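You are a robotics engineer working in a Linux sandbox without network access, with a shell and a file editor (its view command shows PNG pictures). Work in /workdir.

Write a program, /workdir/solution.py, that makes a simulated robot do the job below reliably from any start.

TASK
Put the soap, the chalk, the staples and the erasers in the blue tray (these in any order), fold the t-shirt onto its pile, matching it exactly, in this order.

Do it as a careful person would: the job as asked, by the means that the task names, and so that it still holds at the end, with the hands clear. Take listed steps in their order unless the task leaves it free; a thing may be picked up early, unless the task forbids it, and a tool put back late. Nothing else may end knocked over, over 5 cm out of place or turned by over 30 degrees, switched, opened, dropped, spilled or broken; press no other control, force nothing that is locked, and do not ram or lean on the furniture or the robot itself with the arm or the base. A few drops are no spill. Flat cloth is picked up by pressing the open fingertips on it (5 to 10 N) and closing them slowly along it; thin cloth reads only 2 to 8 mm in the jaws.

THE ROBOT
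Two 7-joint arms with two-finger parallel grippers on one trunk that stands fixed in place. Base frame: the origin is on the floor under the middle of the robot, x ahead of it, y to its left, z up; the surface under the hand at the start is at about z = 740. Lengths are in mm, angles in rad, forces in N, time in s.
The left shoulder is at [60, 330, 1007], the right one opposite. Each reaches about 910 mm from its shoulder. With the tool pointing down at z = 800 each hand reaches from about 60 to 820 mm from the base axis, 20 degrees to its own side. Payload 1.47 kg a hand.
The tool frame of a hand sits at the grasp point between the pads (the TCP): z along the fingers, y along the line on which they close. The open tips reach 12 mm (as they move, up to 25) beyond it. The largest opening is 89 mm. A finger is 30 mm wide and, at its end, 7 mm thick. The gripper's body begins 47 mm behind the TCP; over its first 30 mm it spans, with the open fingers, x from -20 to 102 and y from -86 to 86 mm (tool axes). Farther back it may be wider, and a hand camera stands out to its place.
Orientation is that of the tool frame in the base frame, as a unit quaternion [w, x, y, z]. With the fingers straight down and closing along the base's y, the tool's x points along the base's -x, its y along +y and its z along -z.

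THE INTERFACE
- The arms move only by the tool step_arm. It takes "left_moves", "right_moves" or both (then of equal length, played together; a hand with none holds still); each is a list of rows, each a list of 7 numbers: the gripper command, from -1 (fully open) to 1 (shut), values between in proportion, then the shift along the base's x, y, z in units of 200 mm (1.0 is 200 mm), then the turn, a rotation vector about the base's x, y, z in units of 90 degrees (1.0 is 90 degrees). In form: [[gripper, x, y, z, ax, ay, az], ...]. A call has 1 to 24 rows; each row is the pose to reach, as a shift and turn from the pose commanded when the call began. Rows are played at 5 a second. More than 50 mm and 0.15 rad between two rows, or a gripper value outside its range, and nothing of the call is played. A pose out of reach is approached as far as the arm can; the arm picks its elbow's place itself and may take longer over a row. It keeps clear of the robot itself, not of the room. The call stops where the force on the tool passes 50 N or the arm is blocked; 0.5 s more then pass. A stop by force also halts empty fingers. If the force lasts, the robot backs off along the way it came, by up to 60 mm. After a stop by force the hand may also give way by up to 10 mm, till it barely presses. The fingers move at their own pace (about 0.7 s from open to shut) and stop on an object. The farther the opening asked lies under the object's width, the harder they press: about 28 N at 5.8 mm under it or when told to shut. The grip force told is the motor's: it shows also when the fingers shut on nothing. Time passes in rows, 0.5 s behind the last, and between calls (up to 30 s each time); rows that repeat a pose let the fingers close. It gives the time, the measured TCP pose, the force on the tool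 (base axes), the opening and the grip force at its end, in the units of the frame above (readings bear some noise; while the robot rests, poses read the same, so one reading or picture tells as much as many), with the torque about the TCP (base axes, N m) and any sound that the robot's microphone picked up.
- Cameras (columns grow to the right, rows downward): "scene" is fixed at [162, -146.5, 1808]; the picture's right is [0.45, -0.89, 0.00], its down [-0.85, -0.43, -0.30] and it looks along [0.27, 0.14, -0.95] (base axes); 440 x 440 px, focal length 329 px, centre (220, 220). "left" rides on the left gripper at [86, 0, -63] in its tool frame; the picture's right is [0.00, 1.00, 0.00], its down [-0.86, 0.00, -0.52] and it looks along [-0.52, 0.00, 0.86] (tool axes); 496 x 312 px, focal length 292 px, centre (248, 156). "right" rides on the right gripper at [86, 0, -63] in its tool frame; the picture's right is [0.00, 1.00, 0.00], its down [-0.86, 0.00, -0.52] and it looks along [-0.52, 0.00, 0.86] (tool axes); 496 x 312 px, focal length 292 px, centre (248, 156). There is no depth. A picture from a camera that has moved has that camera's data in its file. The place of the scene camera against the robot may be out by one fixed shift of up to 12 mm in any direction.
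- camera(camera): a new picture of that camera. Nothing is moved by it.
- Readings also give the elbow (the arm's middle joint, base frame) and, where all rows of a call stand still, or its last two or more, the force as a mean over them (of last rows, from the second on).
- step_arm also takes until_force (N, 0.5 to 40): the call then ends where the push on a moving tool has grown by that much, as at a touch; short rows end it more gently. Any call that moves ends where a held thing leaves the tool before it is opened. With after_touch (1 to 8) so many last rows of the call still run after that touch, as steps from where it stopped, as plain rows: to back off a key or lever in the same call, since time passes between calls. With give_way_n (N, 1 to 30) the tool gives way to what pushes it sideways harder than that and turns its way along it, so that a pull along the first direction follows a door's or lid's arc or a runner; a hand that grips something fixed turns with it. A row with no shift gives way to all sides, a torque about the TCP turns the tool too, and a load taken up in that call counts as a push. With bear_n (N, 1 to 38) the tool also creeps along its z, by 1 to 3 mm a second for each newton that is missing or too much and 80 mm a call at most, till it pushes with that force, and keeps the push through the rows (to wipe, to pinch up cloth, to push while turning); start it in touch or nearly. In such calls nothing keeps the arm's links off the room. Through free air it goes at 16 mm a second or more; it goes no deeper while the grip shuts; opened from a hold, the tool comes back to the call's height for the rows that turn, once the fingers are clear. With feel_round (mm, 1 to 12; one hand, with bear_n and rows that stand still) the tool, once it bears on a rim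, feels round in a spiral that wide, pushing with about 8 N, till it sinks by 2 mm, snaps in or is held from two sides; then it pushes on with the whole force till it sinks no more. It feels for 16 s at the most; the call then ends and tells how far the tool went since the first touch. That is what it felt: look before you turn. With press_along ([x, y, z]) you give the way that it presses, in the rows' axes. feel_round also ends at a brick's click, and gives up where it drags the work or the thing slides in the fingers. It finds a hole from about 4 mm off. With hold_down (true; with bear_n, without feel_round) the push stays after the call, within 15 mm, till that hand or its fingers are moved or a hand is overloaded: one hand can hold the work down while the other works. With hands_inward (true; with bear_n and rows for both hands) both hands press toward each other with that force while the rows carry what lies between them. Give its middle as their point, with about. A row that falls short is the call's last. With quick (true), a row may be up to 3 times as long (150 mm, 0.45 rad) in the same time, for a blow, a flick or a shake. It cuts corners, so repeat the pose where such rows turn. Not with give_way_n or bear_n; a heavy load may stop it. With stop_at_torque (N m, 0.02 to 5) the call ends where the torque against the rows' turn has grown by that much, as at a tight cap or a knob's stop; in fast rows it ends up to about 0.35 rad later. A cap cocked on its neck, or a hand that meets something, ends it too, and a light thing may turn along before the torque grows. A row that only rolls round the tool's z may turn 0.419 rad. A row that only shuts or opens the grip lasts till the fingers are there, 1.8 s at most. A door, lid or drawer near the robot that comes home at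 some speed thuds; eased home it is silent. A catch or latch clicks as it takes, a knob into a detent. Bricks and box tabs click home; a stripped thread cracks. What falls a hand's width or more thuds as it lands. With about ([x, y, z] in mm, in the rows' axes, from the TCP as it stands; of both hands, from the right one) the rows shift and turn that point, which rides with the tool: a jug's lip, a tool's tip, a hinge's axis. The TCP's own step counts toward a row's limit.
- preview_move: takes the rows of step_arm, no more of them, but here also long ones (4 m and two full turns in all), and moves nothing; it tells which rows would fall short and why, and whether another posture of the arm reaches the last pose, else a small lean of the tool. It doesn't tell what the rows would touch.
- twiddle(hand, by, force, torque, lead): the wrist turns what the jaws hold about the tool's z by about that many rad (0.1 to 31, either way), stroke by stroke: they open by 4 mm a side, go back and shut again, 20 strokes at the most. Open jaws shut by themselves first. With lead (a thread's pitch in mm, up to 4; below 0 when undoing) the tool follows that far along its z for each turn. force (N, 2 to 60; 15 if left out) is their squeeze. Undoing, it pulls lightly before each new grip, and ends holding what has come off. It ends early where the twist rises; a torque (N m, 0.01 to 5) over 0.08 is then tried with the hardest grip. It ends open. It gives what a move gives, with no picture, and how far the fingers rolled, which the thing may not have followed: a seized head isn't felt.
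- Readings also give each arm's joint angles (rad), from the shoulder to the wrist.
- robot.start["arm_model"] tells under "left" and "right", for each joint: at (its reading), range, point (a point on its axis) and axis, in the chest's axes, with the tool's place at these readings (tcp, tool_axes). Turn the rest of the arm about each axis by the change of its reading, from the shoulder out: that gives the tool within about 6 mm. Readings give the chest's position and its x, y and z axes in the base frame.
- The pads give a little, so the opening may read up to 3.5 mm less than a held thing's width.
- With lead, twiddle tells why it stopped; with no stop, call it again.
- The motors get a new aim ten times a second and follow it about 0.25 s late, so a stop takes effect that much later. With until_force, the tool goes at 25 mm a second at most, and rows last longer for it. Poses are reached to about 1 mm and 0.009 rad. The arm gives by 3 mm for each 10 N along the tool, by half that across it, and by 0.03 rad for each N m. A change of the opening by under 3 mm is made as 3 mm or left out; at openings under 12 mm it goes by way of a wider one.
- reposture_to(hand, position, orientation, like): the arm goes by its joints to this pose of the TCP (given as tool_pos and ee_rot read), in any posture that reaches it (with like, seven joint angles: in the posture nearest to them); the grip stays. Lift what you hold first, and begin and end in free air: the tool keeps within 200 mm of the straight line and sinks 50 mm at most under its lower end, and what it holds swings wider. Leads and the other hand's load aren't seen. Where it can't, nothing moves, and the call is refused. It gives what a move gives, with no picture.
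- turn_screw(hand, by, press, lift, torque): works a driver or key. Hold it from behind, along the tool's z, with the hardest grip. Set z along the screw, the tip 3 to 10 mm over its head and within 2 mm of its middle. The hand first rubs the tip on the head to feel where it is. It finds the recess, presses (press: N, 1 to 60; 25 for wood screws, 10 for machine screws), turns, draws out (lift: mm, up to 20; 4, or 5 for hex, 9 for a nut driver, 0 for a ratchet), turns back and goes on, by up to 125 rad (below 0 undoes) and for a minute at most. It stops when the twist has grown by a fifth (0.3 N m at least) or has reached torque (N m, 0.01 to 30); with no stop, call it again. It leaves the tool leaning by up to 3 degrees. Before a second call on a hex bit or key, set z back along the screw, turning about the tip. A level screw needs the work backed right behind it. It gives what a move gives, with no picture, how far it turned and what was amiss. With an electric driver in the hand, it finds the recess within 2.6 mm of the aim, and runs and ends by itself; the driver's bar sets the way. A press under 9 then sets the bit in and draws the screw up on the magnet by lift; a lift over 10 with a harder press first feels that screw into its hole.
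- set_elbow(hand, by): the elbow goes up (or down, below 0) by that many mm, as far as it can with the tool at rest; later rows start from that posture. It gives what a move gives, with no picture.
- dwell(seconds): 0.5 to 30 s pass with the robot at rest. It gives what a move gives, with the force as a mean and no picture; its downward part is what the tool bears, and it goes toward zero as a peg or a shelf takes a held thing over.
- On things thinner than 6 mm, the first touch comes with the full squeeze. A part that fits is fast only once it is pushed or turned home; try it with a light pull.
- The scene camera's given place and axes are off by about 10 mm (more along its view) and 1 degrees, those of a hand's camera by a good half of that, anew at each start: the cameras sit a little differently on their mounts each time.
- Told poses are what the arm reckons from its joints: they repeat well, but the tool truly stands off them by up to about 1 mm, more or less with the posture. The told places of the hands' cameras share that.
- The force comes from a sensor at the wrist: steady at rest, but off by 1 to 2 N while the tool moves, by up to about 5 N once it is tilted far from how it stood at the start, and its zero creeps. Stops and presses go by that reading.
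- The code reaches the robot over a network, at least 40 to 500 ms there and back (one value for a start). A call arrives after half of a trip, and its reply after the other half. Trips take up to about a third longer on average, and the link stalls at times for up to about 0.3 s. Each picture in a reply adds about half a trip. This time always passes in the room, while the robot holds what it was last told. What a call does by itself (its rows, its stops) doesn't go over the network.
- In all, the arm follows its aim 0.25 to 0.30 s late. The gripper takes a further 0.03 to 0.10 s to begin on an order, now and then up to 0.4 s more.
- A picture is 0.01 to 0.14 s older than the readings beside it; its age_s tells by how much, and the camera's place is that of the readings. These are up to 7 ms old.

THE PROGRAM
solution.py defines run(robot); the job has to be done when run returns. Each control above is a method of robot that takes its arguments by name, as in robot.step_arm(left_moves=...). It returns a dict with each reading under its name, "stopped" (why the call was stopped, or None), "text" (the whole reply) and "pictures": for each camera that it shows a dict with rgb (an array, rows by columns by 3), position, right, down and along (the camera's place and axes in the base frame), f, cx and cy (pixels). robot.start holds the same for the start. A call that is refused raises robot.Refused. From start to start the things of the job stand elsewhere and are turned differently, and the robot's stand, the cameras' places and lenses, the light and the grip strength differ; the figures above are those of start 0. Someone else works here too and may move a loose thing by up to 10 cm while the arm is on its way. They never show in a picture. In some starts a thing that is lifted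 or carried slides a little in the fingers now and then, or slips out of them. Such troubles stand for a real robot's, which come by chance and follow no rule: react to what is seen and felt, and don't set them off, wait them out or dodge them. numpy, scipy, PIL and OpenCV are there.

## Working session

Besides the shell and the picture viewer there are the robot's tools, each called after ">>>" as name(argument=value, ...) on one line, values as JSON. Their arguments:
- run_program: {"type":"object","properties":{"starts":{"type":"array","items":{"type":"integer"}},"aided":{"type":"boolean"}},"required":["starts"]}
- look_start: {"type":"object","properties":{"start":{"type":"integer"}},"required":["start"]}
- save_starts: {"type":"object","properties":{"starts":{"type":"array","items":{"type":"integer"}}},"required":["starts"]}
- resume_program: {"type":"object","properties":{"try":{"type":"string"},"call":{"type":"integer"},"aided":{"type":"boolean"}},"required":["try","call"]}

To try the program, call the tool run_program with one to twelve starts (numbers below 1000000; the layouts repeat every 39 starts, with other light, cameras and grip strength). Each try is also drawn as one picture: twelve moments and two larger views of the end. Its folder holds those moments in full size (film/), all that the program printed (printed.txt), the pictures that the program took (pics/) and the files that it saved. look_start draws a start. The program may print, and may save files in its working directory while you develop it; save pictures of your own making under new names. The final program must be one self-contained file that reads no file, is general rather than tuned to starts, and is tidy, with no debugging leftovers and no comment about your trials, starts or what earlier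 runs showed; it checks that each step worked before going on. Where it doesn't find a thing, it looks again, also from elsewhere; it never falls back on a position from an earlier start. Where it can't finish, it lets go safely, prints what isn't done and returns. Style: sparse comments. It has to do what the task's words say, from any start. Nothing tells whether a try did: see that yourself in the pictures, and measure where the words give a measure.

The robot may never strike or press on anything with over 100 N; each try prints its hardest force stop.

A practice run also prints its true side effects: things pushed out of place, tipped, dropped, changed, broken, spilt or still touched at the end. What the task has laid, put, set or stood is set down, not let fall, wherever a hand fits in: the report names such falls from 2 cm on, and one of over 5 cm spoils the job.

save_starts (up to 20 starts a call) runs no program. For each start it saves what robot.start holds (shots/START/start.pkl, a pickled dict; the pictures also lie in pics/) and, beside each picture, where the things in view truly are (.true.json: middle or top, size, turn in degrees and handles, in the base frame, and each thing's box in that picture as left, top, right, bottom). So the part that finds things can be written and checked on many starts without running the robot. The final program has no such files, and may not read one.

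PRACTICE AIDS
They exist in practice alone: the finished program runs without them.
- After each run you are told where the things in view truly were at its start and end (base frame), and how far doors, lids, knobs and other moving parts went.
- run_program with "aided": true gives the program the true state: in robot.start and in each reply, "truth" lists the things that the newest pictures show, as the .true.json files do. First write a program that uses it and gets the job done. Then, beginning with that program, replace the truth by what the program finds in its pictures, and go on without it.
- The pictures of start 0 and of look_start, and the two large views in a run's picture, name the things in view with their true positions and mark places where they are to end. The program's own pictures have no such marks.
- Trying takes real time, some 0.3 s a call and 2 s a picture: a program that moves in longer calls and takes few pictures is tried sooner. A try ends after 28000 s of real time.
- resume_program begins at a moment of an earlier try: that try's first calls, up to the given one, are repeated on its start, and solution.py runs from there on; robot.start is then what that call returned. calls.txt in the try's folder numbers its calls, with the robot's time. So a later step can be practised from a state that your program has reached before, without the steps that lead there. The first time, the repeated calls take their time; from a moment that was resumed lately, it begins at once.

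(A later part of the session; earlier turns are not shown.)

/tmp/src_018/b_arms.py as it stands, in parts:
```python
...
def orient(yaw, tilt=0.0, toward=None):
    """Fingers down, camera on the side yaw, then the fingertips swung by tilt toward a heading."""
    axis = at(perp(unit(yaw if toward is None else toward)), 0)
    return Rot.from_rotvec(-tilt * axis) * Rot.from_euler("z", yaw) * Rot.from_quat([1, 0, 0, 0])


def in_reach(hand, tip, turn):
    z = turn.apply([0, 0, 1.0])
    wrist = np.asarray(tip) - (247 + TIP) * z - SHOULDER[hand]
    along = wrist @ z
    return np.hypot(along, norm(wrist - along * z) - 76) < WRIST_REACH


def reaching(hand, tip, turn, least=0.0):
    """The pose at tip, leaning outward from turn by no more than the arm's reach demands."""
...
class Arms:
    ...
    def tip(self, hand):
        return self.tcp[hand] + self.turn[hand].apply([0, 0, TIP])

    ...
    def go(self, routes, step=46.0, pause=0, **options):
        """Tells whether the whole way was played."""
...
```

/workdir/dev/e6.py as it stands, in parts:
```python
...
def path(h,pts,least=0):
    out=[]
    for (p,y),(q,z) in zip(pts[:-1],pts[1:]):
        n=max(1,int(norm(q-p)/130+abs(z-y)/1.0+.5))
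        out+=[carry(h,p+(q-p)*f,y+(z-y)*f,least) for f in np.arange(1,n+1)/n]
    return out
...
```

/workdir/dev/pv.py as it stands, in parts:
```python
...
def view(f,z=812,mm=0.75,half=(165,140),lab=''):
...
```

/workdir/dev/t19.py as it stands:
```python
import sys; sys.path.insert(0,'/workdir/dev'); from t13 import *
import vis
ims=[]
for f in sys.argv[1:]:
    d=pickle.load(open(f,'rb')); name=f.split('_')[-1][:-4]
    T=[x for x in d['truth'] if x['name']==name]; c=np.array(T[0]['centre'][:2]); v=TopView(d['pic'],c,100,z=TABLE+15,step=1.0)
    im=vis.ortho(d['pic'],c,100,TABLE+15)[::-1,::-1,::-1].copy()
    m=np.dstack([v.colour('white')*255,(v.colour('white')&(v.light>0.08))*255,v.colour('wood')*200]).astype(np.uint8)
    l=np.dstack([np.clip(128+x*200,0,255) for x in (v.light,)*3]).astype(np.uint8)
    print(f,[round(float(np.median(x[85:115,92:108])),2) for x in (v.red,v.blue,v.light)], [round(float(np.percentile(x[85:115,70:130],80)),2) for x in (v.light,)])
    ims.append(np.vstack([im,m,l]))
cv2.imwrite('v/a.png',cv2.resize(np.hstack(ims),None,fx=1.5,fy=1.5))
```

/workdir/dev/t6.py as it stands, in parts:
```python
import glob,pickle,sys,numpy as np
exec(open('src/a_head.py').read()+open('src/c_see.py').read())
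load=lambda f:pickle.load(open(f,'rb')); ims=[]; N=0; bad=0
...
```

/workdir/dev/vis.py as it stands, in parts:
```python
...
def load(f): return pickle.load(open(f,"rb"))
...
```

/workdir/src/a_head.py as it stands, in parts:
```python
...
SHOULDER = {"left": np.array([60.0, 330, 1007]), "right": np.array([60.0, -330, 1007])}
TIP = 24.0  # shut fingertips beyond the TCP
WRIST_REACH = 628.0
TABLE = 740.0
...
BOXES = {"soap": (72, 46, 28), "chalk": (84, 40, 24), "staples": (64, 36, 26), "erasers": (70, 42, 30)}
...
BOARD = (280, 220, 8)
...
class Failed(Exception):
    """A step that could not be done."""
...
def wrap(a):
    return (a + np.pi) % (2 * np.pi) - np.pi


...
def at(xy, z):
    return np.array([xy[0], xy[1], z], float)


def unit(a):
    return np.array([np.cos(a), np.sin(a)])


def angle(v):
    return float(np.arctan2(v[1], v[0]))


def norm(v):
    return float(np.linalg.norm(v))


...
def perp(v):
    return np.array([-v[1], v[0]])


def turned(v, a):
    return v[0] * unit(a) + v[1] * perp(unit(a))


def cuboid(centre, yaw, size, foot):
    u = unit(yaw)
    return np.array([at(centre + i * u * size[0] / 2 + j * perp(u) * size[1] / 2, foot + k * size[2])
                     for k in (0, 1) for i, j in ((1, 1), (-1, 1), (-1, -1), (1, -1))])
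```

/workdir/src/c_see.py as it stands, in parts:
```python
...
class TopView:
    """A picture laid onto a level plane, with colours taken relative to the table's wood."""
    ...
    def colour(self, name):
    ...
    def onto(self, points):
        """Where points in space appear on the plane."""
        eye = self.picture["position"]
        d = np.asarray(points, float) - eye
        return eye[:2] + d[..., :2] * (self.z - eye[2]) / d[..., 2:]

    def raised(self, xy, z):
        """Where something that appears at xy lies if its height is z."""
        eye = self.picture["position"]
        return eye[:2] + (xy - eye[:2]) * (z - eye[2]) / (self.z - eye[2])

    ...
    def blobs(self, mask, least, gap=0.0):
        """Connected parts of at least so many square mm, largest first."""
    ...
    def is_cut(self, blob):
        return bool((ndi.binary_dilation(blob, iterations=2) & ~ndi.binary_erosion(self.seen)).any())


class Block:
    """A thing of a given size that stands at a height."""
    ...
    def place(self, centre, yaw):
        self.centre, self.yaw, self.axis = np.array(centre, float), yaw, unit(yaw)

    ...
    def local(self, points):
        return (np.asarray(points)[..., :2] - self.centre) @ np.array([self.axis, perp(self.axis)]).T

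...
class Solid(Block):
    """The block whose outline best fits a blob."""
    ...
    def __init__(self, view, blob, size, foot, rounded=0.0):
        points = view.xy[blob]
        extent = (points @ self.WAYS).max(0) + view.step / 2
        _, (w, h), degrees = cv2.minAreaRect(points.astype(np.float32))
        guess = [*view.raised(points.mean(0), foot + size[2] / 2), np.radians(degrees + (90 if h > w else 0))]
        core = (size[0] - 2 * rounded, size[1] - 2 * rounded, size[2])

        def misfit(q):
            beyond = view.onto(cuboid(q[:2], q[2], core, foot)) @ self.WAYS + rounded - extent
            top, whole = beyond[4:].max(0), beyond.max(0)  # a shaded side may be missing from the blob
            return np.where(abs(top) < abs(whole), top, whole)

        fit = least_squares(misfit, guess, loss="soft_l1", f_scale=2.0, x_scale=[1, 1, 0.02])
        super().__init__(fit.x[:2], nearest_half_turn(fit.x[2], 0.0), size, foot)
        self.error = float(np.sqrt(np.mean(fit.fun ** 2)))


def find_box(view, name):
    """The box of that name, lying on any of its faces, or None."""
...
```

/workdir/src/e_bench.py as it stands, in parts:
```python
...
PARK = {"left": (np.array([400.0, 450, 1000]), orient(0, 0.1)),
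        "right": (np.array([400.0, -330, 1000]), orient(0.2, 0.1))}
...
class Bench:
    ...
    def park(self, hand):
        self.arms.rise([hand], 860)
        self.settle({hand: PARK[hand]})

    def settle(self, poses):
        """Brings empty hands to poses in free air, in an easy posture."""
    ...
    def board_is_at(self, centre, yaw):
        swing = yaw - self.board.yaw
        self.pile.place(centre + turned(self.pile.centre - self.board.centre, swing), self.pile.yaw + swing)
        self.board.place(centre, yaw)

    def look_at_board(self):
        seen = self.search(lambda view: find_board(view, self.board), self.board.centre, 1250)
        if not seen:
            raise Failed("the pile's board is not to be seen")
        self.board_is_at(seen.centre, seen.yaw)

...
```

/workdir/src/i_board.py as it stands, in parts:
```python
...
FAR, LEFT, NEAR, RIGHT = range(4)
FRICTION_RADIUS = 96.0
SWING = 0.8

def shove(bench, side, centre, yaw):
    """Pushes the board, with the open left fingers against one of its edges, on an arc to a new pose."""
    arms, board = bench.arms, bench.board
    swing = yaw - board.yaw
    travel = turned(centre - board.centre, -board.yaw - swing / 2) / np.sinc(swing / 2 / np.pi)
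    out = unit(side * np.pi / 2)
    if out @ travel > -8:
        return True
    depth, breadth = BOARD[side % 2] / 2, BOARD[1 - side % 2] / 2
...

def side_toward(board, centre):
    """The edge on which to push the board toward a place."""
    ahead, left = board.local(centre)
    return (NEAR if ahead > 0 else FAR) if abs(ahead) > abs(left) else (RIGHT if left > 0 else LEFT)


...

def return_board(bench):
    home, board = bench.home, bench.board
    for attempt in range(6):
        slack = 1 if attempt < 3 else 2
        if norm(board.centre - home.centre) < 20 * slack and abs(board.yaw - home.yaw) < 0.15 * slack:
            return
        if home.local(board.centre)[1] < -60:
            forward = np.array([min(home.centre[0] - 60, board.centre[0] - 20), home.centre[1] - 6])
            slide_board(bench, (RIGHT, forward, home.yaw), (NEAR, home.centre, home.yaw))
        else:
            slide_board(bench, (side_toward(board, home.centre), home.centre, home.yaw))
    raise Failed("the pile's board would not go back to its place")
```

```bash
cd /workdir; cp -r src dev/src_019; python3 - <<'E'
import sys; sys.path.insert(0,'dev'); from ed import sub
sub('src/b_arms.py','''def in_reach(hand, tip, turn):
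    z = turn.apply([0, 0, 1.0])
    wrist = np.asarray(tip) - (247 + TIP) * z - SHOULDER[hand]
    along = wrist @ z
    return np.hypot(along, norm(wrist - along * z) - 76) < WRIST_REACH
''','''def shoulder_to_wrist(hand, tip, turn):
    return np.asarray(tip) - turn.apply([0, 0, 247 + TIP]) - SHOULDER[hand]


def in_reach(hand, tip, turn):
    wrist = turn.inv().apply(shoulder_to_wrist(hand, tip, turn))
    return np.hypot(wrist[2], norm(wrist[:2]) - 76) < WRIST_REACH
''')
s=open('src/i_board.py').read()
a=s.index('def shove('); b=s.index('def side_toward')
s=s[:a]+'''class Shove:
    """A push with open fingers against one edge of a board, on an arc to a new pose."""

    def __init__(self, board, side, centre, yaw):
        self.board, self.side, self.centre, self.yaw = copy(board), side, centre, yaw
        self.swing, self.out = yaw - board.yaw, unit(side * np.pi / 2)
        self.travel = turned(centre - board.centre, -board.yaw - self.swing / 2) / np.sinc(self.swing / 2 / np.pi)
        self.length = -self.out @ self.travel
        depth, breadth = BOARD[side % 2] / 2, BOARD[1 - side % 2] / 2
        # the fingers straddle the line of the force that gives this arc
        aside = (FRICTION_RADIUS ** 2 * self.swing - depth * perp(self.out) @ self.travel) / max(self.length, 1)
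        self.touch = (depth + (-3 if side == NEAR else 15)) * self.out + np.clip(aside, 58 - breadth, breadth - 58) * perp(self.out)
        self.camera, self.lean, self.gap = (0.0, 0.4, 40) if side == NEAR else (wrap(side * np.pi / 2), -0.08, 24)
        while self.lean < 0.4 and not in_reach("left", *self.pose(0, self.gap, 22)):
            self.lean += 0.04

    def pose(self, share, back=0.0, height=0.0):
        board, swing = self.board, share * self.swing
        middle = board.centre + turned(self.travel, board.yaw + swing / 2) * share * np.sinc(swing / 2 / np.pi)
        turn = orient(board.yaw + swing + self.camera, self.lean)
        xy = middle + turned(self.touch + back * self.out, board.yaw + swing)
        return at(xy, TABLE + 2.5 + 15 * abs(np.sin(self.lean)) + height) + turn.apply([0, 0, 12]), turn

    def hand(self):
        """The hand that can do it, or None; the near edge may lie too close to the left shoulder."""
        if self.side != NEAR or norm(shoulder_to_wrist("left", *self.pose(0, self.gap))) > 205:
            return "left"
        return "right" if in_reach("right", *self.pose(1)) else None

    def do(self, bench):
        arms, hand, pose = bench.arms, self.hand(), self.pose
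        if not hand or self.length < 8:
            return True
        bench.settle({**PARK, hand: reaching(hand, *pose(0, 60, 170))})
        arms.go({hand: [pose(0, self.gap, 22)]})
        arms.go({hand: [pose(0, self.gap)]}, until_force=6)
        pushed = arms.tip(hand)[2] < pose(0)[0][2] + 2
        pushed = pushed and arms.go({hand: [pose(share) for share in np.linspace(0, 1, 7)]}, step=14)
        clear = arms.tip(hand) + at(20 * turned(self.out, self.yaw), 6)
        arms.go({hand: [reaching(hand, clear + [0, 0, rise], arms.turn[hand]) for rise in (0, 130)]})
        if hand == "right":
            bench.park(hand)
        if pushed:
            bench.board_is_at(self.centre, self.yaw)
        return pushed


def slide_board(bench, *pushes):
    for push in pushes:
        for _ in range(3):
            if Shove(bench.board, *push).do(bench):
                break
            bench.look_at_board()
    bench.look_at_board()


'''+s[b:]
a=s.index('def return_board(')
s=s[:a]+'''def way_home(board, home):
    """The next pushes that bring the board back."""
    if home.local(board.centre)[1] > -60:
        return [(side_toward(board, home.centre), home.centre, home.yaw)]
    short = np.array([min(home.centre[0] - 60, board.centre[0] - 20), home.centre[1] - 6])
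    last = NEAR, home.centre, home.yaw
    if Shove(Block(short, home.yaw, BOARD, TABLE), *last).hand() == "left":
        return [(RIGHT, short, home.yaw), last]
    goal, yaw = home.centre + [8, -4], board.yaw
    for _ in range(4):
        ways = np.array([unit((board.yaw + yaw) / 2), perp(unit((yaw + home.yaw) / 2))])
        ahead = np.linalg.solve(ways.T, goal - board.centre)[0]
        yaw = board.yaw - np.clip(ahead / 320, 0, 0.5)
    return [(NEAR, board.centre + ahead * ways[0], yaw)] if ahead > 15 else [(RIGHT, goal, home.yaw)]


def return_board(bench):
    home, board = bench.home, bench.board
    for attempt in range(7):
        slack = 1 if attempt < 4 else 2
        if norm(board.centre - home.centre) < 20 * slack and abs(board.yaw - home.yaw) < 0.15 * slack:
            return
        slide_board(bench, *way_home(board, home))
    raise Failed("the pile's board would not go back to its place")


'''
open('src/i_board.py','w').write(s)
E
cat > dev/t20.py <<'E'
import sys; sys.path.insert(0,'/workdir')
import numpy as np
exec(''.join(open('/workdir/src/'+f).read() for f in sorted(__import__('os').listdir('/workdir/src')) if f.endswith('.py')))
L=[(500,125),(500,150),(500,200),(500,275),(500,325),(550,125),(550,150),(550,225),(550,250),(550,300),(600,175),(600,200),(600,225),(600,275),(650,100),(650,125),(650,150),(650,175),(650,225),(650,250)]
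for sx,sy in L:
  out=[]
  for dx,yaw,shift in ((-70,0.13,200),(-115,-0.13,200),(-70,0.13,150),(-115,0.13,150),(-70,-0.1,150)):
    home=Block((sx+dx,sy+350+100*-yaw*0),yaw,BOARD,TABLE); b=Block((max(sx-150,420),home.centre[1]-shift),yaw/2+SWING,BOARD,TABLE)
    txt=''
    for k in range(4):
        if norm(b.centre-home.centre)<20: break
        for p in way_home(b,home):
            s=Shove(b,*p); h=s.hand()
            txt+=' %s%s%d/%.1f'%('FLNR'[p[0]],(h or '-')[0],s.length,angle(turned(s.travel,-angle(-s.out))))
            if h: b.place(p[1],p[2])
    out.append(txt)
  print(sx,sy,' |'.join(out))
E
python3 dev/t20.py
```

```text
500 125  Nl90/-0.0 Rl146/-0.0 | Nl26/-0.0 Rl190/-0.0 | Nl75/-0.0 Rl102/-0.0 | Nl39/-0.0 Rl131/-0.0 | Nl56/-0.0 Rl116/-0.0
500 150  Nl90/-0.0 Rl146/-0.0 | Nl26/-0.0 Rl190/-0.0 | Nl75/-0.0 Rl102/-0.0 | Nl39/-0.0 Rl131/-0.0 | Nr56/-0.0 Rl116/-0.0
500 200  Nl90/-0.0 Rl146/-0.0 | Rl220/0.2 Nl58/0.2 | Nr75/-0.0 Rl102/-0.0 | Nr39/-0.0 Rl131/-0.0 | Rl157/0.0 Nl59/0.2
500 275  Rl198/-0.2 Nl60/-0.0 | Rl220/0.2 Nl58/0.2 | Rl153/-0.2 Nl60/-0.0 | Rl175/0.1 Nl60/-0.0 | Rl157/0.0 Nl59/0.2
500 325  Rl198/-0.2 Nl60/-0.0 | Rl220/0.2 Nl58/0.2 | Rl153/-0.2 Nl60/-0.0 | Rl175/0.1 Nl60/-0.0 | Rl157/0.0 Nl59/0.2
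550 125  Nl130/-0.0 Rl122/-0.0 | Nl66/-0.0 Rl162/-0.0 | Nl118/-0.0 Rl76/-0.0 | Nl79/-0.0 Rl100/-0.0 | Nl100/-0.0 Rl92/-0.0
550 150  Nl130/-0.0 Rl122/-0.0 | Nl66/-0.0 Rl162/-0.0 | Nl118/-0.0 Rl76/-0.0 | Nl79/-0.0 Rl100/-0.0 | Nr100/-0.0 Rl92/-0.0
550 225  Rl184/-0.4 Nl80/-0.1 | Rl204/-0.1 Nl58/0.2 | Rl139/-0.4 Nl80/-0.1 | Rl151/-0.2 Nl60/-0.0 | Rl147/-0.2 Nl79/0.2
550 250  Rl184/-0.4 Nl80/-0.1 | Rl204/-0.1 Nl58/0.2 | Rl139/-0.4 Nl80/-0.1 | Rl151/-0.2 Nl60/-0.0 | Rl147/-0.2 Nl79/0.2
550 300  Rl184/-0.4 Nl80/-0.1 | Rl204/-0.1 Nl58/0.2 | Rl139/-0.4 Nl80/-0.1 | Rl151/-0.2 Nl60/-0.0 | Rl147/-0.2 Nl79/0.2
600 175  Nl147/-0.0 Rl129/0.5 Nl60/-0.0 | Rl198/-0.2 Nl58/0.2 | Nl135/-0.0 Rl84/0.7 Nl60/-0.0 | Nl96/-0.0 Rl88/-0.0 | Rl147/-0.2 Nl98/0.2
600 200  Rl184/-0.4 Nl99/-0.1 | Rl198/-0.2 Nl58/0.2 | Rl139/-0.4 Nl99/-0.1 | Nl96/-0.0 Rl88/-0.0 | Rl147/-0.2 Nl98/0.2
600 225  Rl184/-0.4 Nl99/-0.1 | Rl198/-0.2 Nl58/0.2 | Rl139/-0.4 Nl99/-0.1 | Rl141/-0.3 Nl60/-0.0 | Rl147/-0.2 Nl98/0.2
600 275  Rl184/-0.4 Nl99/-0.1 | Rl198/-0.2 Nl58/0.2 | Rl139/-0.4 Nl99/-0.1 | Rl141/-0.3 Nl60/-0.0 | Rl147/-0.2 Nl98/0.2
650 100  Nl147/-0.0 Rl113/-0.0 | Nl82/-0.0 Rl153/-0.0 | Nl135/-0.0 Rl67/-0.0 | Nl96/-0.0 Rl88/-0.0 | Nl118/-0.0 Rl92/0.6 Nl59/0.2
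650 125  Nl147/-0.0 Rl129/0.5 Nl60/-0.0 | Nl82/-0.0 Rl153/-0.0 | Nl135/-0.0 Rl84/0.7 Nl60/-0.0 | Nl96/-0.0 Rl88/-0.0 | Nl118/-0.0 Rl92/0.6 Nl59/0.2
650 150  Nl147/-0.0 Rl129/0.5 Nl60/-0.0 | Rl198/-0.2 Nl58/0.2 | Nl135/-0.0 Rl84/0.7 Nl60/-0.0 | Nl96/-0.0 Rl88/-0.0 | Rl147/-0.2 Nl98/0.2
650 175  Rl184/-0.4 Nl99/-0.1 | Rl198/-0.2 Nl58/0.2 | Rl139/-0.4 Nl99/-0.1 | Rl141/-0.3 Nl60/-0.0 | Rl147/-0.2 Nl98/0.2
650 225  Rl184/-0.4 Nl99/-0.1 | Rl198/-0.2 Nl58/0.2 | Rl139/-0.4 Nl99/-0.1 | Rl141/-0.3 Nl60/-0.0 | Rl147/-0.2 Nl98/0.2
650 250  Rl184/-0.4 Nl99/-0.1 | Rl198/-0.2 Nl58/0.2 | Rl139/-0.4 Nl99/-0.1 | Rl141/-0.3 Nl60/-0.0 | Rl147/-0.2 Nl98/0.2
```

```bash
cd /workdir; python3 - <<'E'
import sys; sys.path.insert(0,'dev'); from ed import sub
sub('src/i_board.py','''    return [(NEAR, board.centre + ahead * ways[0], yaw)] if ahead > 15 else [(RIGHT, goal, home.yaw)]''','''    return [(NEAR, board.centre + ahead * ways[0], yaw), (RIGHT, goal, home.yaw)][int(ahead < 15):]''')
sub('src/i_board.py','''            if Shove(bench.board, *push).do(bench):
                break
            bench.look_at_board()
    bench.look_at_board()
''','''            pushed = Shove(bench.board, *push).do(bench)
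            bench.look_at_board()
            if pushed:
                break
''')
E
cat > dev/t21.py <<'E'
# close looks against the truth
import sys,glob,pickle,os,numpy as np
exec(''.join(open('/workdir/src/'+f).read() for f in sorted(os.listdir('/workdir/src')) if f.endswith('.py')))
E=[];bad=0
for f in sorted(glob.glob('/workdir/runs/*/s*.pkl')):
    name=f.split('_')[-1][:-4]
    if name not in BOXES: continue
    d=pickle.load(open(f,'rb'))
    if not d.get('truth') or d['pic']['position'][2]>1150: continue
    T=[x for x in d['truth'] if x['name']==name]
    if not T or abs(T[0]['centre'][2]-TABLE-BOXES[name][2]/2)>2: continue
    c=np.array(T[0]['centre'][:2]); v=TopView(d['pic'],c,220,z=TABLE+15,step=1.0); b=find_box(v,name)
    e=b and norm(b.centre-c); dy=b and np.degrees(wrap(2*(b.yaw-np.radians(T[0]['yaw'])))/2)
    E.append(e or 99)
    if not b or b.size!=BOXES[name] or e>7 or abs(dy)>6 or b.error>2.5: print(f[14:],T[0]['centre'],'z',d['pic']['position'][2].round(),b and (round(e,1),round(dy),b.size,round(b.error,1)))
print(len(E),np.percentile(E,[50,80,90,95]))
E
time python3 dev/t21.py | tail -50
```

```text
019_start12/s108_right_erasers.pkl [391.0, -40.0, 755.0] z 933.0 None
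019_start12/s110_right_erasers.pkl [391.0, -40.0, 755.0] z 933.0 (27.7, 0, (42, 30, 70), 2.0)
019_start12/s111_right_erasers.pkl [393.0, -41.0, 755.0] z 933.0 None
019_start12/s113_right_erasers.pkl [393.0, -41.0, 755.0] z 934.0 (27.5, 0, (42, 30, 70), 2.0)
019_start13/s007_right_erasers.pkl [312.0, 107.0, 755.0] z 934.0 (5.5, 1, (70, 42, 30), 2.9)
019_start13/s008_right_erasers.pkl [306.0, 52.0, 755.0] z 933.0 (5.8, -1, (70, 42, 30), 2.9)
019_start13/s009_right_erasers.pkl [306.0, 52.0, 755.0] z 933.0 (5.4, -1, (70, 42, 30), 3.0)
019_start13/s010_right_erasers.pkl [306.0, 52.0, 755.0] z 932.0 (5.5, -1, (70, 42, 30), 3.2)
019_start13/s011_right_erasers.pkl [306.0, 52.0, 755.0] z 933.0 (5.8, 0, (70, 42, 30), 3.0)
019_start13/s013_right_erasers.pkl [306.0, 52.0, 755.0] z 933.0 (5.8, -1, (70, 42, 30), 2.7)
019_start13/s014_right_erasers.pkl [306.0, 52.0, 755.0] z 933.0 (5.7, -1, (70, 42, 30), 2.8)
019_start13/s015_right_erasers.pkl [306.0, 52.0, 755.0] z 934.0 (5.9, -1, (70, 42, 30), 2.9)
019_start13/s016_right_erasers.pkl [305.0, 52.0, 755.0] z 933.0 (5.8, 0, (70, 42, 30), 3.0)
019_start13/s017_right_erasers.pkl [304.0, 52.0, 755.0] z 934.0 (5.6, 1, (70, 42, 30), 2.8)
019_start13/s031_right_erasers.pkl [278.0, 54.0, 755.0] z 933.0 (4.5, -1, (70, 42, 30), 3.6)
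019_start13/s032_right_erasers.pkl [278.0, 54.0, 755.0] z 933.0 (4.5, -1, (70, 42, 30), 3.6)
019_start13/s033_right_erasers.pkl [280.0, 54.0, 755.0] z 934.0 (4.6, -1, (70, 42, 30), 3.6)
019_start13/s034_right_erasers.pkl [283.0, 53.0, 755.0] z 934.0 (3.9, 0, (70, 42, 30), 2.8)
019_start13/s035_right_erasers.pkl [283.0, 53.0, 755.0] z 934.0 (4.8, 0, (70, 42, 30), 2.9)
019_start13/s037_right_erasers.pkl [280.0, 53.0, 755.0] z 934.0 (4.6, 1, (70, 42, 30), 3.6)
019_start13/s038_right_erasers.pkl [277.0, 53.0, 755.0] z 933.0 (5.2, 0, (70, 42, 30), 3.7)
019_start13/s039_right_erasers.pkl [277.0, 53.0, 755.0] z 933.0 (4.8, 0, (70, 42, 30), 3.6)
019_start13/s040_right_erasers.pkl [273.0, 53.0, 755.0] z 932.0 (4.8, 0, (70, 42, 30), 3.6)
019_start13/s041_right_erasers.pkl [270.0, 53.0, 755.0] z 932.0 (4.9, 0, (70, 42, 30), 3.5)
019_start13/s049_right_erasers.pkl [261.0, 52.0, 755.0] z 934.0 (19.6, 0, (42, 30, 70), 2.6)
019_start13/s050_right_erasers.pkl [257.0, 52.0, 755.0] z 934.0 (19.3, -1, (42, 30, 70), 2.8)
019_start13/s051_right_erasers.pkl [256.0, 52.0, 755.0] z 933.0 (18.6, 0, (42, 30, 70), 2.7)
019_start13/s052_right_erasers.pkl [254.0, 52.0, 755.0] z 932.0 (19.1, 0, (42, 30, 70), 2.5)
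019_start13/s053_right_erasers.pkl [254.0, 52.0, 755.0] z 933.0 (5.1, -1, (70, 42, 30), 3.6)
019_start13/s061_right_erasers.pkl [243.0, 50.0, 755.0] z 934.0 (20.2, 0, (42, 30, 70), 2.6)
019_start13/s062_right_erasers.pkl [243.0, 50.0, 755.0] z 933.0 (26.1, -1, (42, 30, 70), 2.5)
019_start13/s063_right_erasers.pkl [245.0, 50.0, 755.0] z 934.0 (4.8, -1, (70, 42, 30), 3.7)
019_start13/s064_right_erasers.pkl [248.0, 50.0, 755.0] z 934.0 (4.4, 1, (70, 42, 30), 3.7)
019_start13/s065_right_erasers.pkl [249.0, 49.0, 755.0] z 934.0 (27.4, 0, (42, 30, 70), 2.6)
019_start13/s067_right_erasers.pkl [251.0, 49.0, 755.0] z 935.0 (19.6, 0, (42, 30, 70), 2.7)
019_start13/s068_right_erasers.pkl [251.0, 49.0, 755.0] z 933.0 (25.0, -1, (42, 30, 70), 2.3)
019_start13/s069_right_erasers.pkl [248.0, 48.0, 755.0] z 934.0 (27.5, 0, (42, 30, 70), 2.5)
019_start13/s070_right_erasers.pkl [248.0, 48.0, 755.0] z 933.0 (27.9, 0, (42, 30, 70), 2.4)
019_start13/s071_right_erasers.pkl [247.0, 48.0, 755.0] z 934.0 (27.9, -1, (42, 30, 70), 2.5)
019_start16/s008_right_erasers.pkl [445.0, 22.0, 755.0] z 934.0 (7.3, -1, (70, 42, 30), 0.5)
019_start16/s010_right_staples.pkl [433.0, 147.0, 753.0] z 934.0 (8.0, 0, (64, 36, 26), 1.0)
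019_start16/s012_right_staples.pkl [399.0, 99.0, 753.0] z 933.0 (7.0, 0, (64, 36, 26), 0.8)
019_start2/s008_right_erasers.pkl [464.0, -5.0, 755.0] z 933.0 (8.3, 1, (70, 42, 30), 0.4)
019_start2/s010_right_staples.pkl [449.0, 102.0, 753.0] z 934.0 (9.9, 1, (64, 36, 26), 0.6)
019_start2/s012_right_chalk.pkl [417.0, 225.0, 752.0] z 934.0 (9.9, 1, (84, 40, 24), 0.7)
019_start6/s007_right_erasers.pkl [318.0, -8.0, 755.0] z 934.0 (9.1, 0, (70, 42, 30), 0.4)
019_start6/s009_right_staples.pkl [291.0, 123.0, 753.0] z 934.0 (8.7, 1, (64, 36, 26), 0.6)
019_start6/s011_right_staples.pkl [299.0, 6.0, 753.0] z 933.0 (8.3, 1, (64, 36, 26), 0.5)
019_start6/s013_right_chalk.pkl [361.0, 243.0, 752.0] z 933.0 (8.4, 1, (84, 40, 24), 0.7)
428 [ 5.04718397  9.55411523 27.37147    99.        ]
real	0m33.229s
user	0m30.883s
sys	0m2.111s
```

```bash
cd /workdir; python3 - <<'E'
import sys; sys.path.insert(0,'dev'); from ed import sub
sub('src/c_see.py','''        guess = [*view.raised(points.mean(0), foot + size[2] / 2), np.radians(degrees + (90 if h > w else 0))]
''','''        yaw = np.radians(degrees + (90 if h > w else 0))
''')
sub('src/c_see.py','''        fit = least_squares(misfit, guess, loss="soft_l1", f_scale=2.0, x_scale=[1, 1, 0.02])
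''','''        guesses = ([*view.raised(points.mean(0), foot + share * size[2]), yaw] for share in (0.5, 1.0))
        fit = min((least_squares(misfit, guess, loss="soft_l1", f_scale=2.0, x_scale=[1, 1, 0.02]) for guess in guesses),
                  key=lambda result: result.cost)
''')
E
python3 dev/t21.py > v/t21.txt; grep -c . v/t21.txt; grep -E "None|\(42, 30|, 30, 42|, 2[468], [34]" v/t21.txt | cut -c1-150| head -30; tail -1 v/t21.txt
python3 dev/t19.py runs/019_start12/s008* runs/019_start12/s108* runs/019_start13/s008* runs/019_start13/s065*
```

```text
171
009_start23/s008_right_chalk.pkl [428.0, 155.0, 752.0] z 948.0 None
009_start29/s007_right_staples.pkl [421.0, 29.0, 753.0] z 948.0 None
010_start7/s010_right_chalk.pkl [333.0, 256.0, 752.0] z 934.0 None
019_start12/s008_right_erasers.pkl [361.0, -30.0, 755.0] z 933.0 (25.8, 0, (42, 30, 70), 2.1)
019_start12/s009_right_erasers.pkl [361.0, -30.0, 755.0] z 933.0 None
019_start12/s011_right_erasers.pkl [361.0, -30.0, 755.0] z 933.0 (27.2, 0, (42, 30, 70), 2.1)
019_start12/s012_right_erasers.pkl [363.0, -30.0, 755.0] z 934.0 None
019_start12/s014_right_erasers.pkl [363.0, -30.0, 755.0] z 934.0 (27.3, 1, (42, 30, 70), 1.8)
019_start12/s017_right_erasers.pkl [365.0, -31.0, 755.0] z 934.0 (26.2, 1, (42, 30, 70), 2.1)
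019_start12/s018_right_erasers.pkl [365.0, -31.0, 755.0] z 933.0 None
019_start12/s020_right_erasers.pkl [365.0, -31.0, 755.0] z 933.0 (27.4, 0, (42, 30, 70), 2.1)
019_start12/s021_right_erasers.pkl [367.0, -31.0, 755.0] z 934.0 None
019_start12/s023_right_erasers.pkl [367.0, -31.0, 755.0] z 935.0 (27.2, 0, (42, 30, 70), 2.0)
019_start12/s026_right_erasers.pkl [368.0, -31.0, 755.0] z 932.0 (26.0, 1, (42, 30, 70), 2.1)
019_start12/s027_right_erasers.pkl [368.0, -31.0, 755.0] z 933.0 None
019_start12/s029_right_erasers.pkl [368.0, -31.0, 755.0] z 933.0 (26.8, 0, (42, 30, 70), 2.1)
019_start12/s030_right_erasers.pkl [368.0, -32.0, 755.0] z 933.0 None
019_start12/s032_right_erasers.pkl [368.0, -32.0, 755.0] z 934.0 (27.9, 0, (42, 30, 70), 2.0)
019_start12/s035_right_erasers.pkl [370.0, -32.0, 755.0] z 934.0 (25.4, 1, (42, 30, 70), 2.2)
019_start12/s036_right_erasers.pkl [370.0, -32.0, 755.0] z 933.0 None
019_start12/s038_right_erasers.pkl [370.0, -32.0, 755.0] z 934.0 (27.2, 1, (42, 30, 70), 2.0)
019_start12/s039_right_erasers.pkl [372.0, -33.0, 755.0] z 933.0 (34.7, 0, (42, 30, 70), 1.9)
019_start12/s041_right_erasers.pkl [372.0, -33.0, 755.0] z 934.0 (27.2, 0, (42, 30, 70), 2.2)
019_start12/s044_right_erasers.pkl [373.0, -33.0, 755.0] z 932.0 (25.5, 1, (42, 30, 70), 1.8)
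019_start12/s045_right_erasers.pkl [373.0, -33.0, 755.0] z 933.0 None
019_start12/s047_right_erasers.pkl [373.0, -33.0, 755.0] z 933.0 (27.1, 0, (42, 30, 70), 2.0)
019_start12/s048_right_erasers.pkl [374.0, -34.0, 755.0] z 933.0 None
019_start12/s050_right_erasers.pkl [374.0, -34.0, 755.0] z 932.0 (28.2, 0, (42, 30, 70), 1.8)
019_start12/s053_right_erasers.pkl [376.0, -34.0, 755.0] z 933.0 (26.0, 0, (42, 30, 70), 1.9)
019_start12/s054_right_erasers.pkl [376.0, -34.0, 755.0] z 933.0 None
428 [ 5.05138738  9.59850759 27.37147001 99.        ]
runs/019_start12/s008_right_erasers.pkl [-0.22, 0.37, -0.03] [0.23]
runs/019_start12/s108_right_erasers.pkl [-0.21, 0.36, 0.07] [0.26]
runs/019_start13/s008_right_erasers.pkl [-0.19, 0.32, 0.18] [0.32]
runs/019_start13/s065_right_erasers.pkl [-0.19, 0.33, 0.07] [0.19]
```

View /workdir/v/a.png

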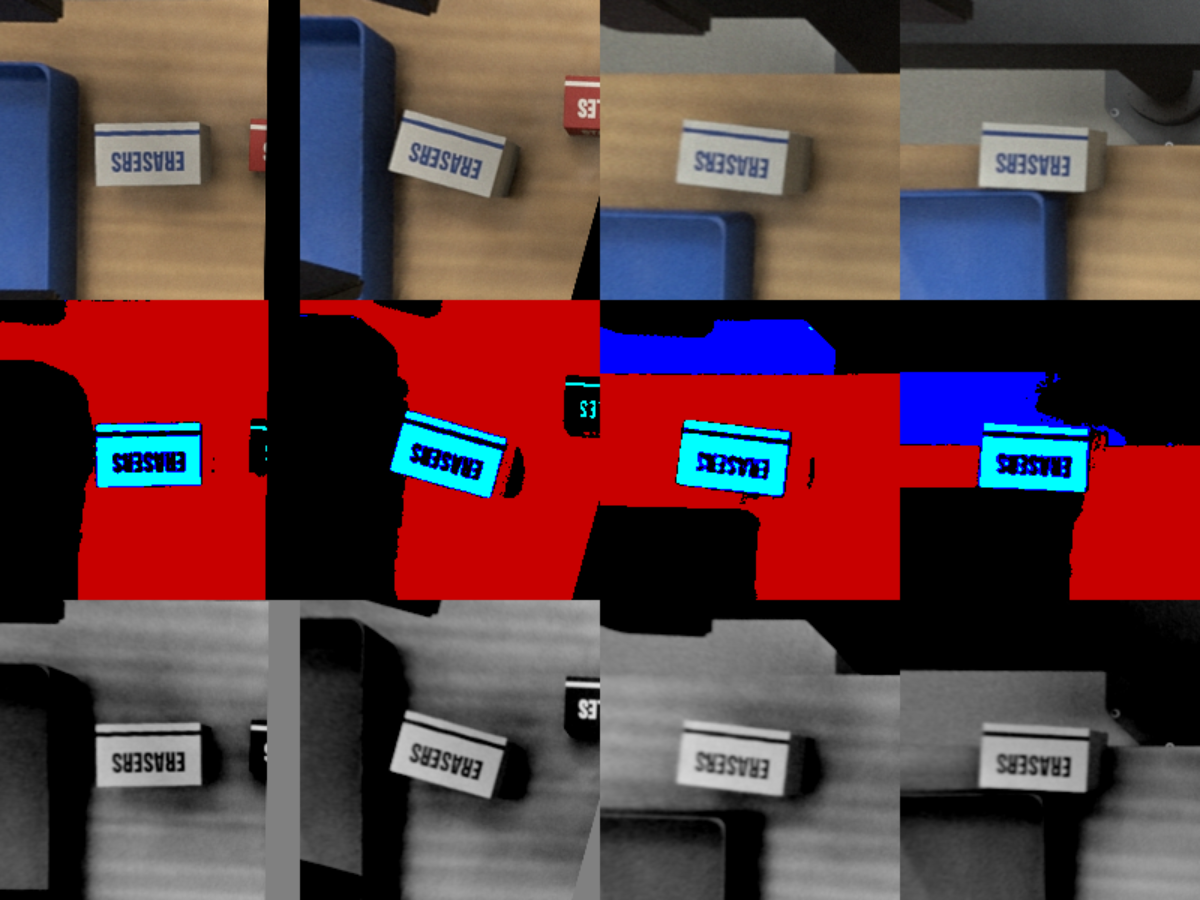

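```bash
cd /workdir; cat > dev/base2.py <<'E'
import sys,glob,pickle,os,numpy as np
exec(''.join(open('/workdir/src/'+f).read() for f in sorted(os.listdir('/workdir/src')) if f.endswith('.py')))
E
python3 - <<'E'
exec(open('/workdir/dev/base2.py').read())
for f in ('runs/019_start12/s008_right_erasers.pkl','runs/019_start13/s065_right_erasers.pkl'):
    d=pickle.load(open(f,'rb')); T=[x for x in d['truth'] if x['name']=='erasers'][0]; c=np.array(T['centre'][:2]); v=TopView(d['pic'],c,220,z=TABLE+15,step=1.0)
    print(T['size'],T['yaw'],d['pic']['position'])
    for m in (v.colour('white'),v.colour('white')&(v.light>0.08)):
        for b in v.blobs(m,500,gap=14):
            r=cv2.minAreaRect(v.xy[b].astype(np.float32)); s=Solid(v,b,BOXES['erasers'],TABLE)
            print(r,v.is_cut(b),s.centre-c,s.error,(v.blue[ndi.binary_fill_holes(b)] > 0.42).mean())
    print(v.onto(cuboid(c,np.radians(T['yaw']),BOXES['erasers'],TABLE)).round())
E
```

```text
[70.0, 42.0, 30.0] -89.0 [362.   57.1 932.8]
((246.49996948242188, -54.00001525878906), (131.99996948242188, 26.999996185302734), 90.0) True [-109.97372707  -17.43436088] 11.30494350632447 0.0
((363.7178649902344, -31.50455093383789), (42.44609069824219, 69.6361083984375), 0.9240452647209167) False [2.54022532 5.8894704 ] 3.8830255565231937 0.2254139912132477
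((249.49996948242188, -216.5), (44.99999237060547, 20.999996185302734), 90.0) True [ -99.05482151 -168.4614731 ] 20.599519388069226 0.0
((363.6492919921875, -31.72431182861328), (41.126075744628906, 68.54345703125), 1.6365771293640137) False [2.68755449 5.80083171] 4.40816820551312 0.2378902045209903
[[381. -55.]
 [380.   9.]
 [341.   9.]
 [342. -56.]
 [385. -76.]
 [383.   1.]
 [337.  -0.]
 [339. -77.]]
[70.0, 42.0, 30.0] -93.0 [252.3 163.1 934. ]
((233.42884826660156, -18.56494140625), (233.84945678710938, 78.55525970458984), 87.39744567871094) True [ -23.34759082 -119.78695901] 57.22227938560378 0.054890133563119343
((253.4907684326172, 37.811927795410156), (70.21022033691406, 42.293148040771484), 87.1844482421875) False [ 4.52189043 -0.9188366 ] 3.924044827991308 0.21655833048238113
[[267.  25.]
 [270.  89.]
 [232.  91.]
 [228.  27.]
 [270.  -1.]
 [274.  76.]
 [228.  78.]
 [224.   2.]]
```

```bash
cd /workdir; grep -h "mount" runs/01[789]*/log.txt | cut -c1-75 | awk '{$1="";print}' | sort | uniq | head -40
```

```text
 mount [ -2.5 -1.6 -21.96 0.01 -0. 0.01] edge 235.614460
 mount [ -4.27 -11.1 5.77 -0.02 0.01 -0. ] edge 287.16161460
 mount [ -8.48 -2.86 -12.79 0.01 0.01 0.01] edge 190.09232381
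 mount [ -9.16 1.08 -10.31 0. -0.02 -0. ] edge 185.11788392
 mount [ -9.65 -4.12 -12.02 0.01 0.01 0.01] edge 190.10443029
 mount [ 0.29 -0.25 -11.28 0. 0. -0. ] edge 337.46447342
 mount [ 0.37 -1.38 6.46 -0. -0. -0.01] edge 337.505090429894
 mount [ 1.75 2.22 -11.76 0. 0. -0. ] edge 337.37553045
 mount [-0.39 -5.18 11.06 0.01 0. 0. ] edge 338.994890555244
 mount [-0.57 -2.9 -4.09 -0.01 0. -0.01] edge 237.559780087099
 mount [-10.11 2.08 6.02 0.01 0.02 -0.01] edge 340.73457591
 mount [-10.43 1.79 3.53 0.02 0.02 -0.01] edge 287.51899375
 mount [-10.53 -11.35 12.09 -0.02 0.03 0. ] edge 188.620345
 mount [-13.19 0.31 7.77 0.01 0.02 -0.01] edge 340.69405147
 mount [-14.18 0.37 -8. 0. -0.01 -0. ] edge 186.38898647
 mount [-2.17 -5.31 5.69 -0.01 0. -0.01] edge 288.6248951923738
 mount [-2.38 -5.03 4. -0.01 0.01 0.01] edge 237.45635928205348
 mount [-2.7 -6.6 4.33 -0.01 0.01 0.01] edge 238.92396642514223
 mount [-2.97 4.2 -5.06 -0. -0. 0.01] edge 188.69122606901323
 mount [-3.24 1.62 4.39 -0.01 0.01 -0. ] edge 239.174625589232
 mount [-3.71 5.82 -4.64 0. 0. 0.01] edge 189.61306083712225
 mount [-3.73 2.14 -0.9 0.01 -0. -0. ] edge 341.294682667279
 mount [-3.81 -2.95 1.4 -0.01 0.01 -0. ] edge 239.054693523081
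 mount [-4.16 -4.22 -6.78 -0. 0. 0.01] edge 287.506443525607 p
 mount [-4.87 -3.98 -7.1 -0. 0.01 0.01] edge 288.1454324948482
 mount [-5.12 -1.44 3.62 0. -0.01 0.01] edge 339.125728091535
 mount [-5.14 0.58 -1.78 0. 0. 0.01] edge 339.31949148170645
 mount [-5.6 -2.09 4.35 -0.01 0.01 -0. ] edge 241.95846757679462
 mount [-5.63 -3.79 1.46 0.01 0.01 -0. ] edge 287.23467308318993
 mount [-5.91 -2.76 3.71 -0.01 0.01 -0. ] edge 240.78194158270483
 mount [-6.31 1.94 -1.4 0. 0.01 0.01] edge 339.78297692523904
 mount [-9.18 -3.12 -5.32 -0.01 0.01 0. ] edge 189.85964618458155
 mount [-9.29 -4.89 -4.76 -0.01 0.01 0. ] edge 189.818803977585 p
 remount(self.arms.picture(hand), self.mount[hand])
```

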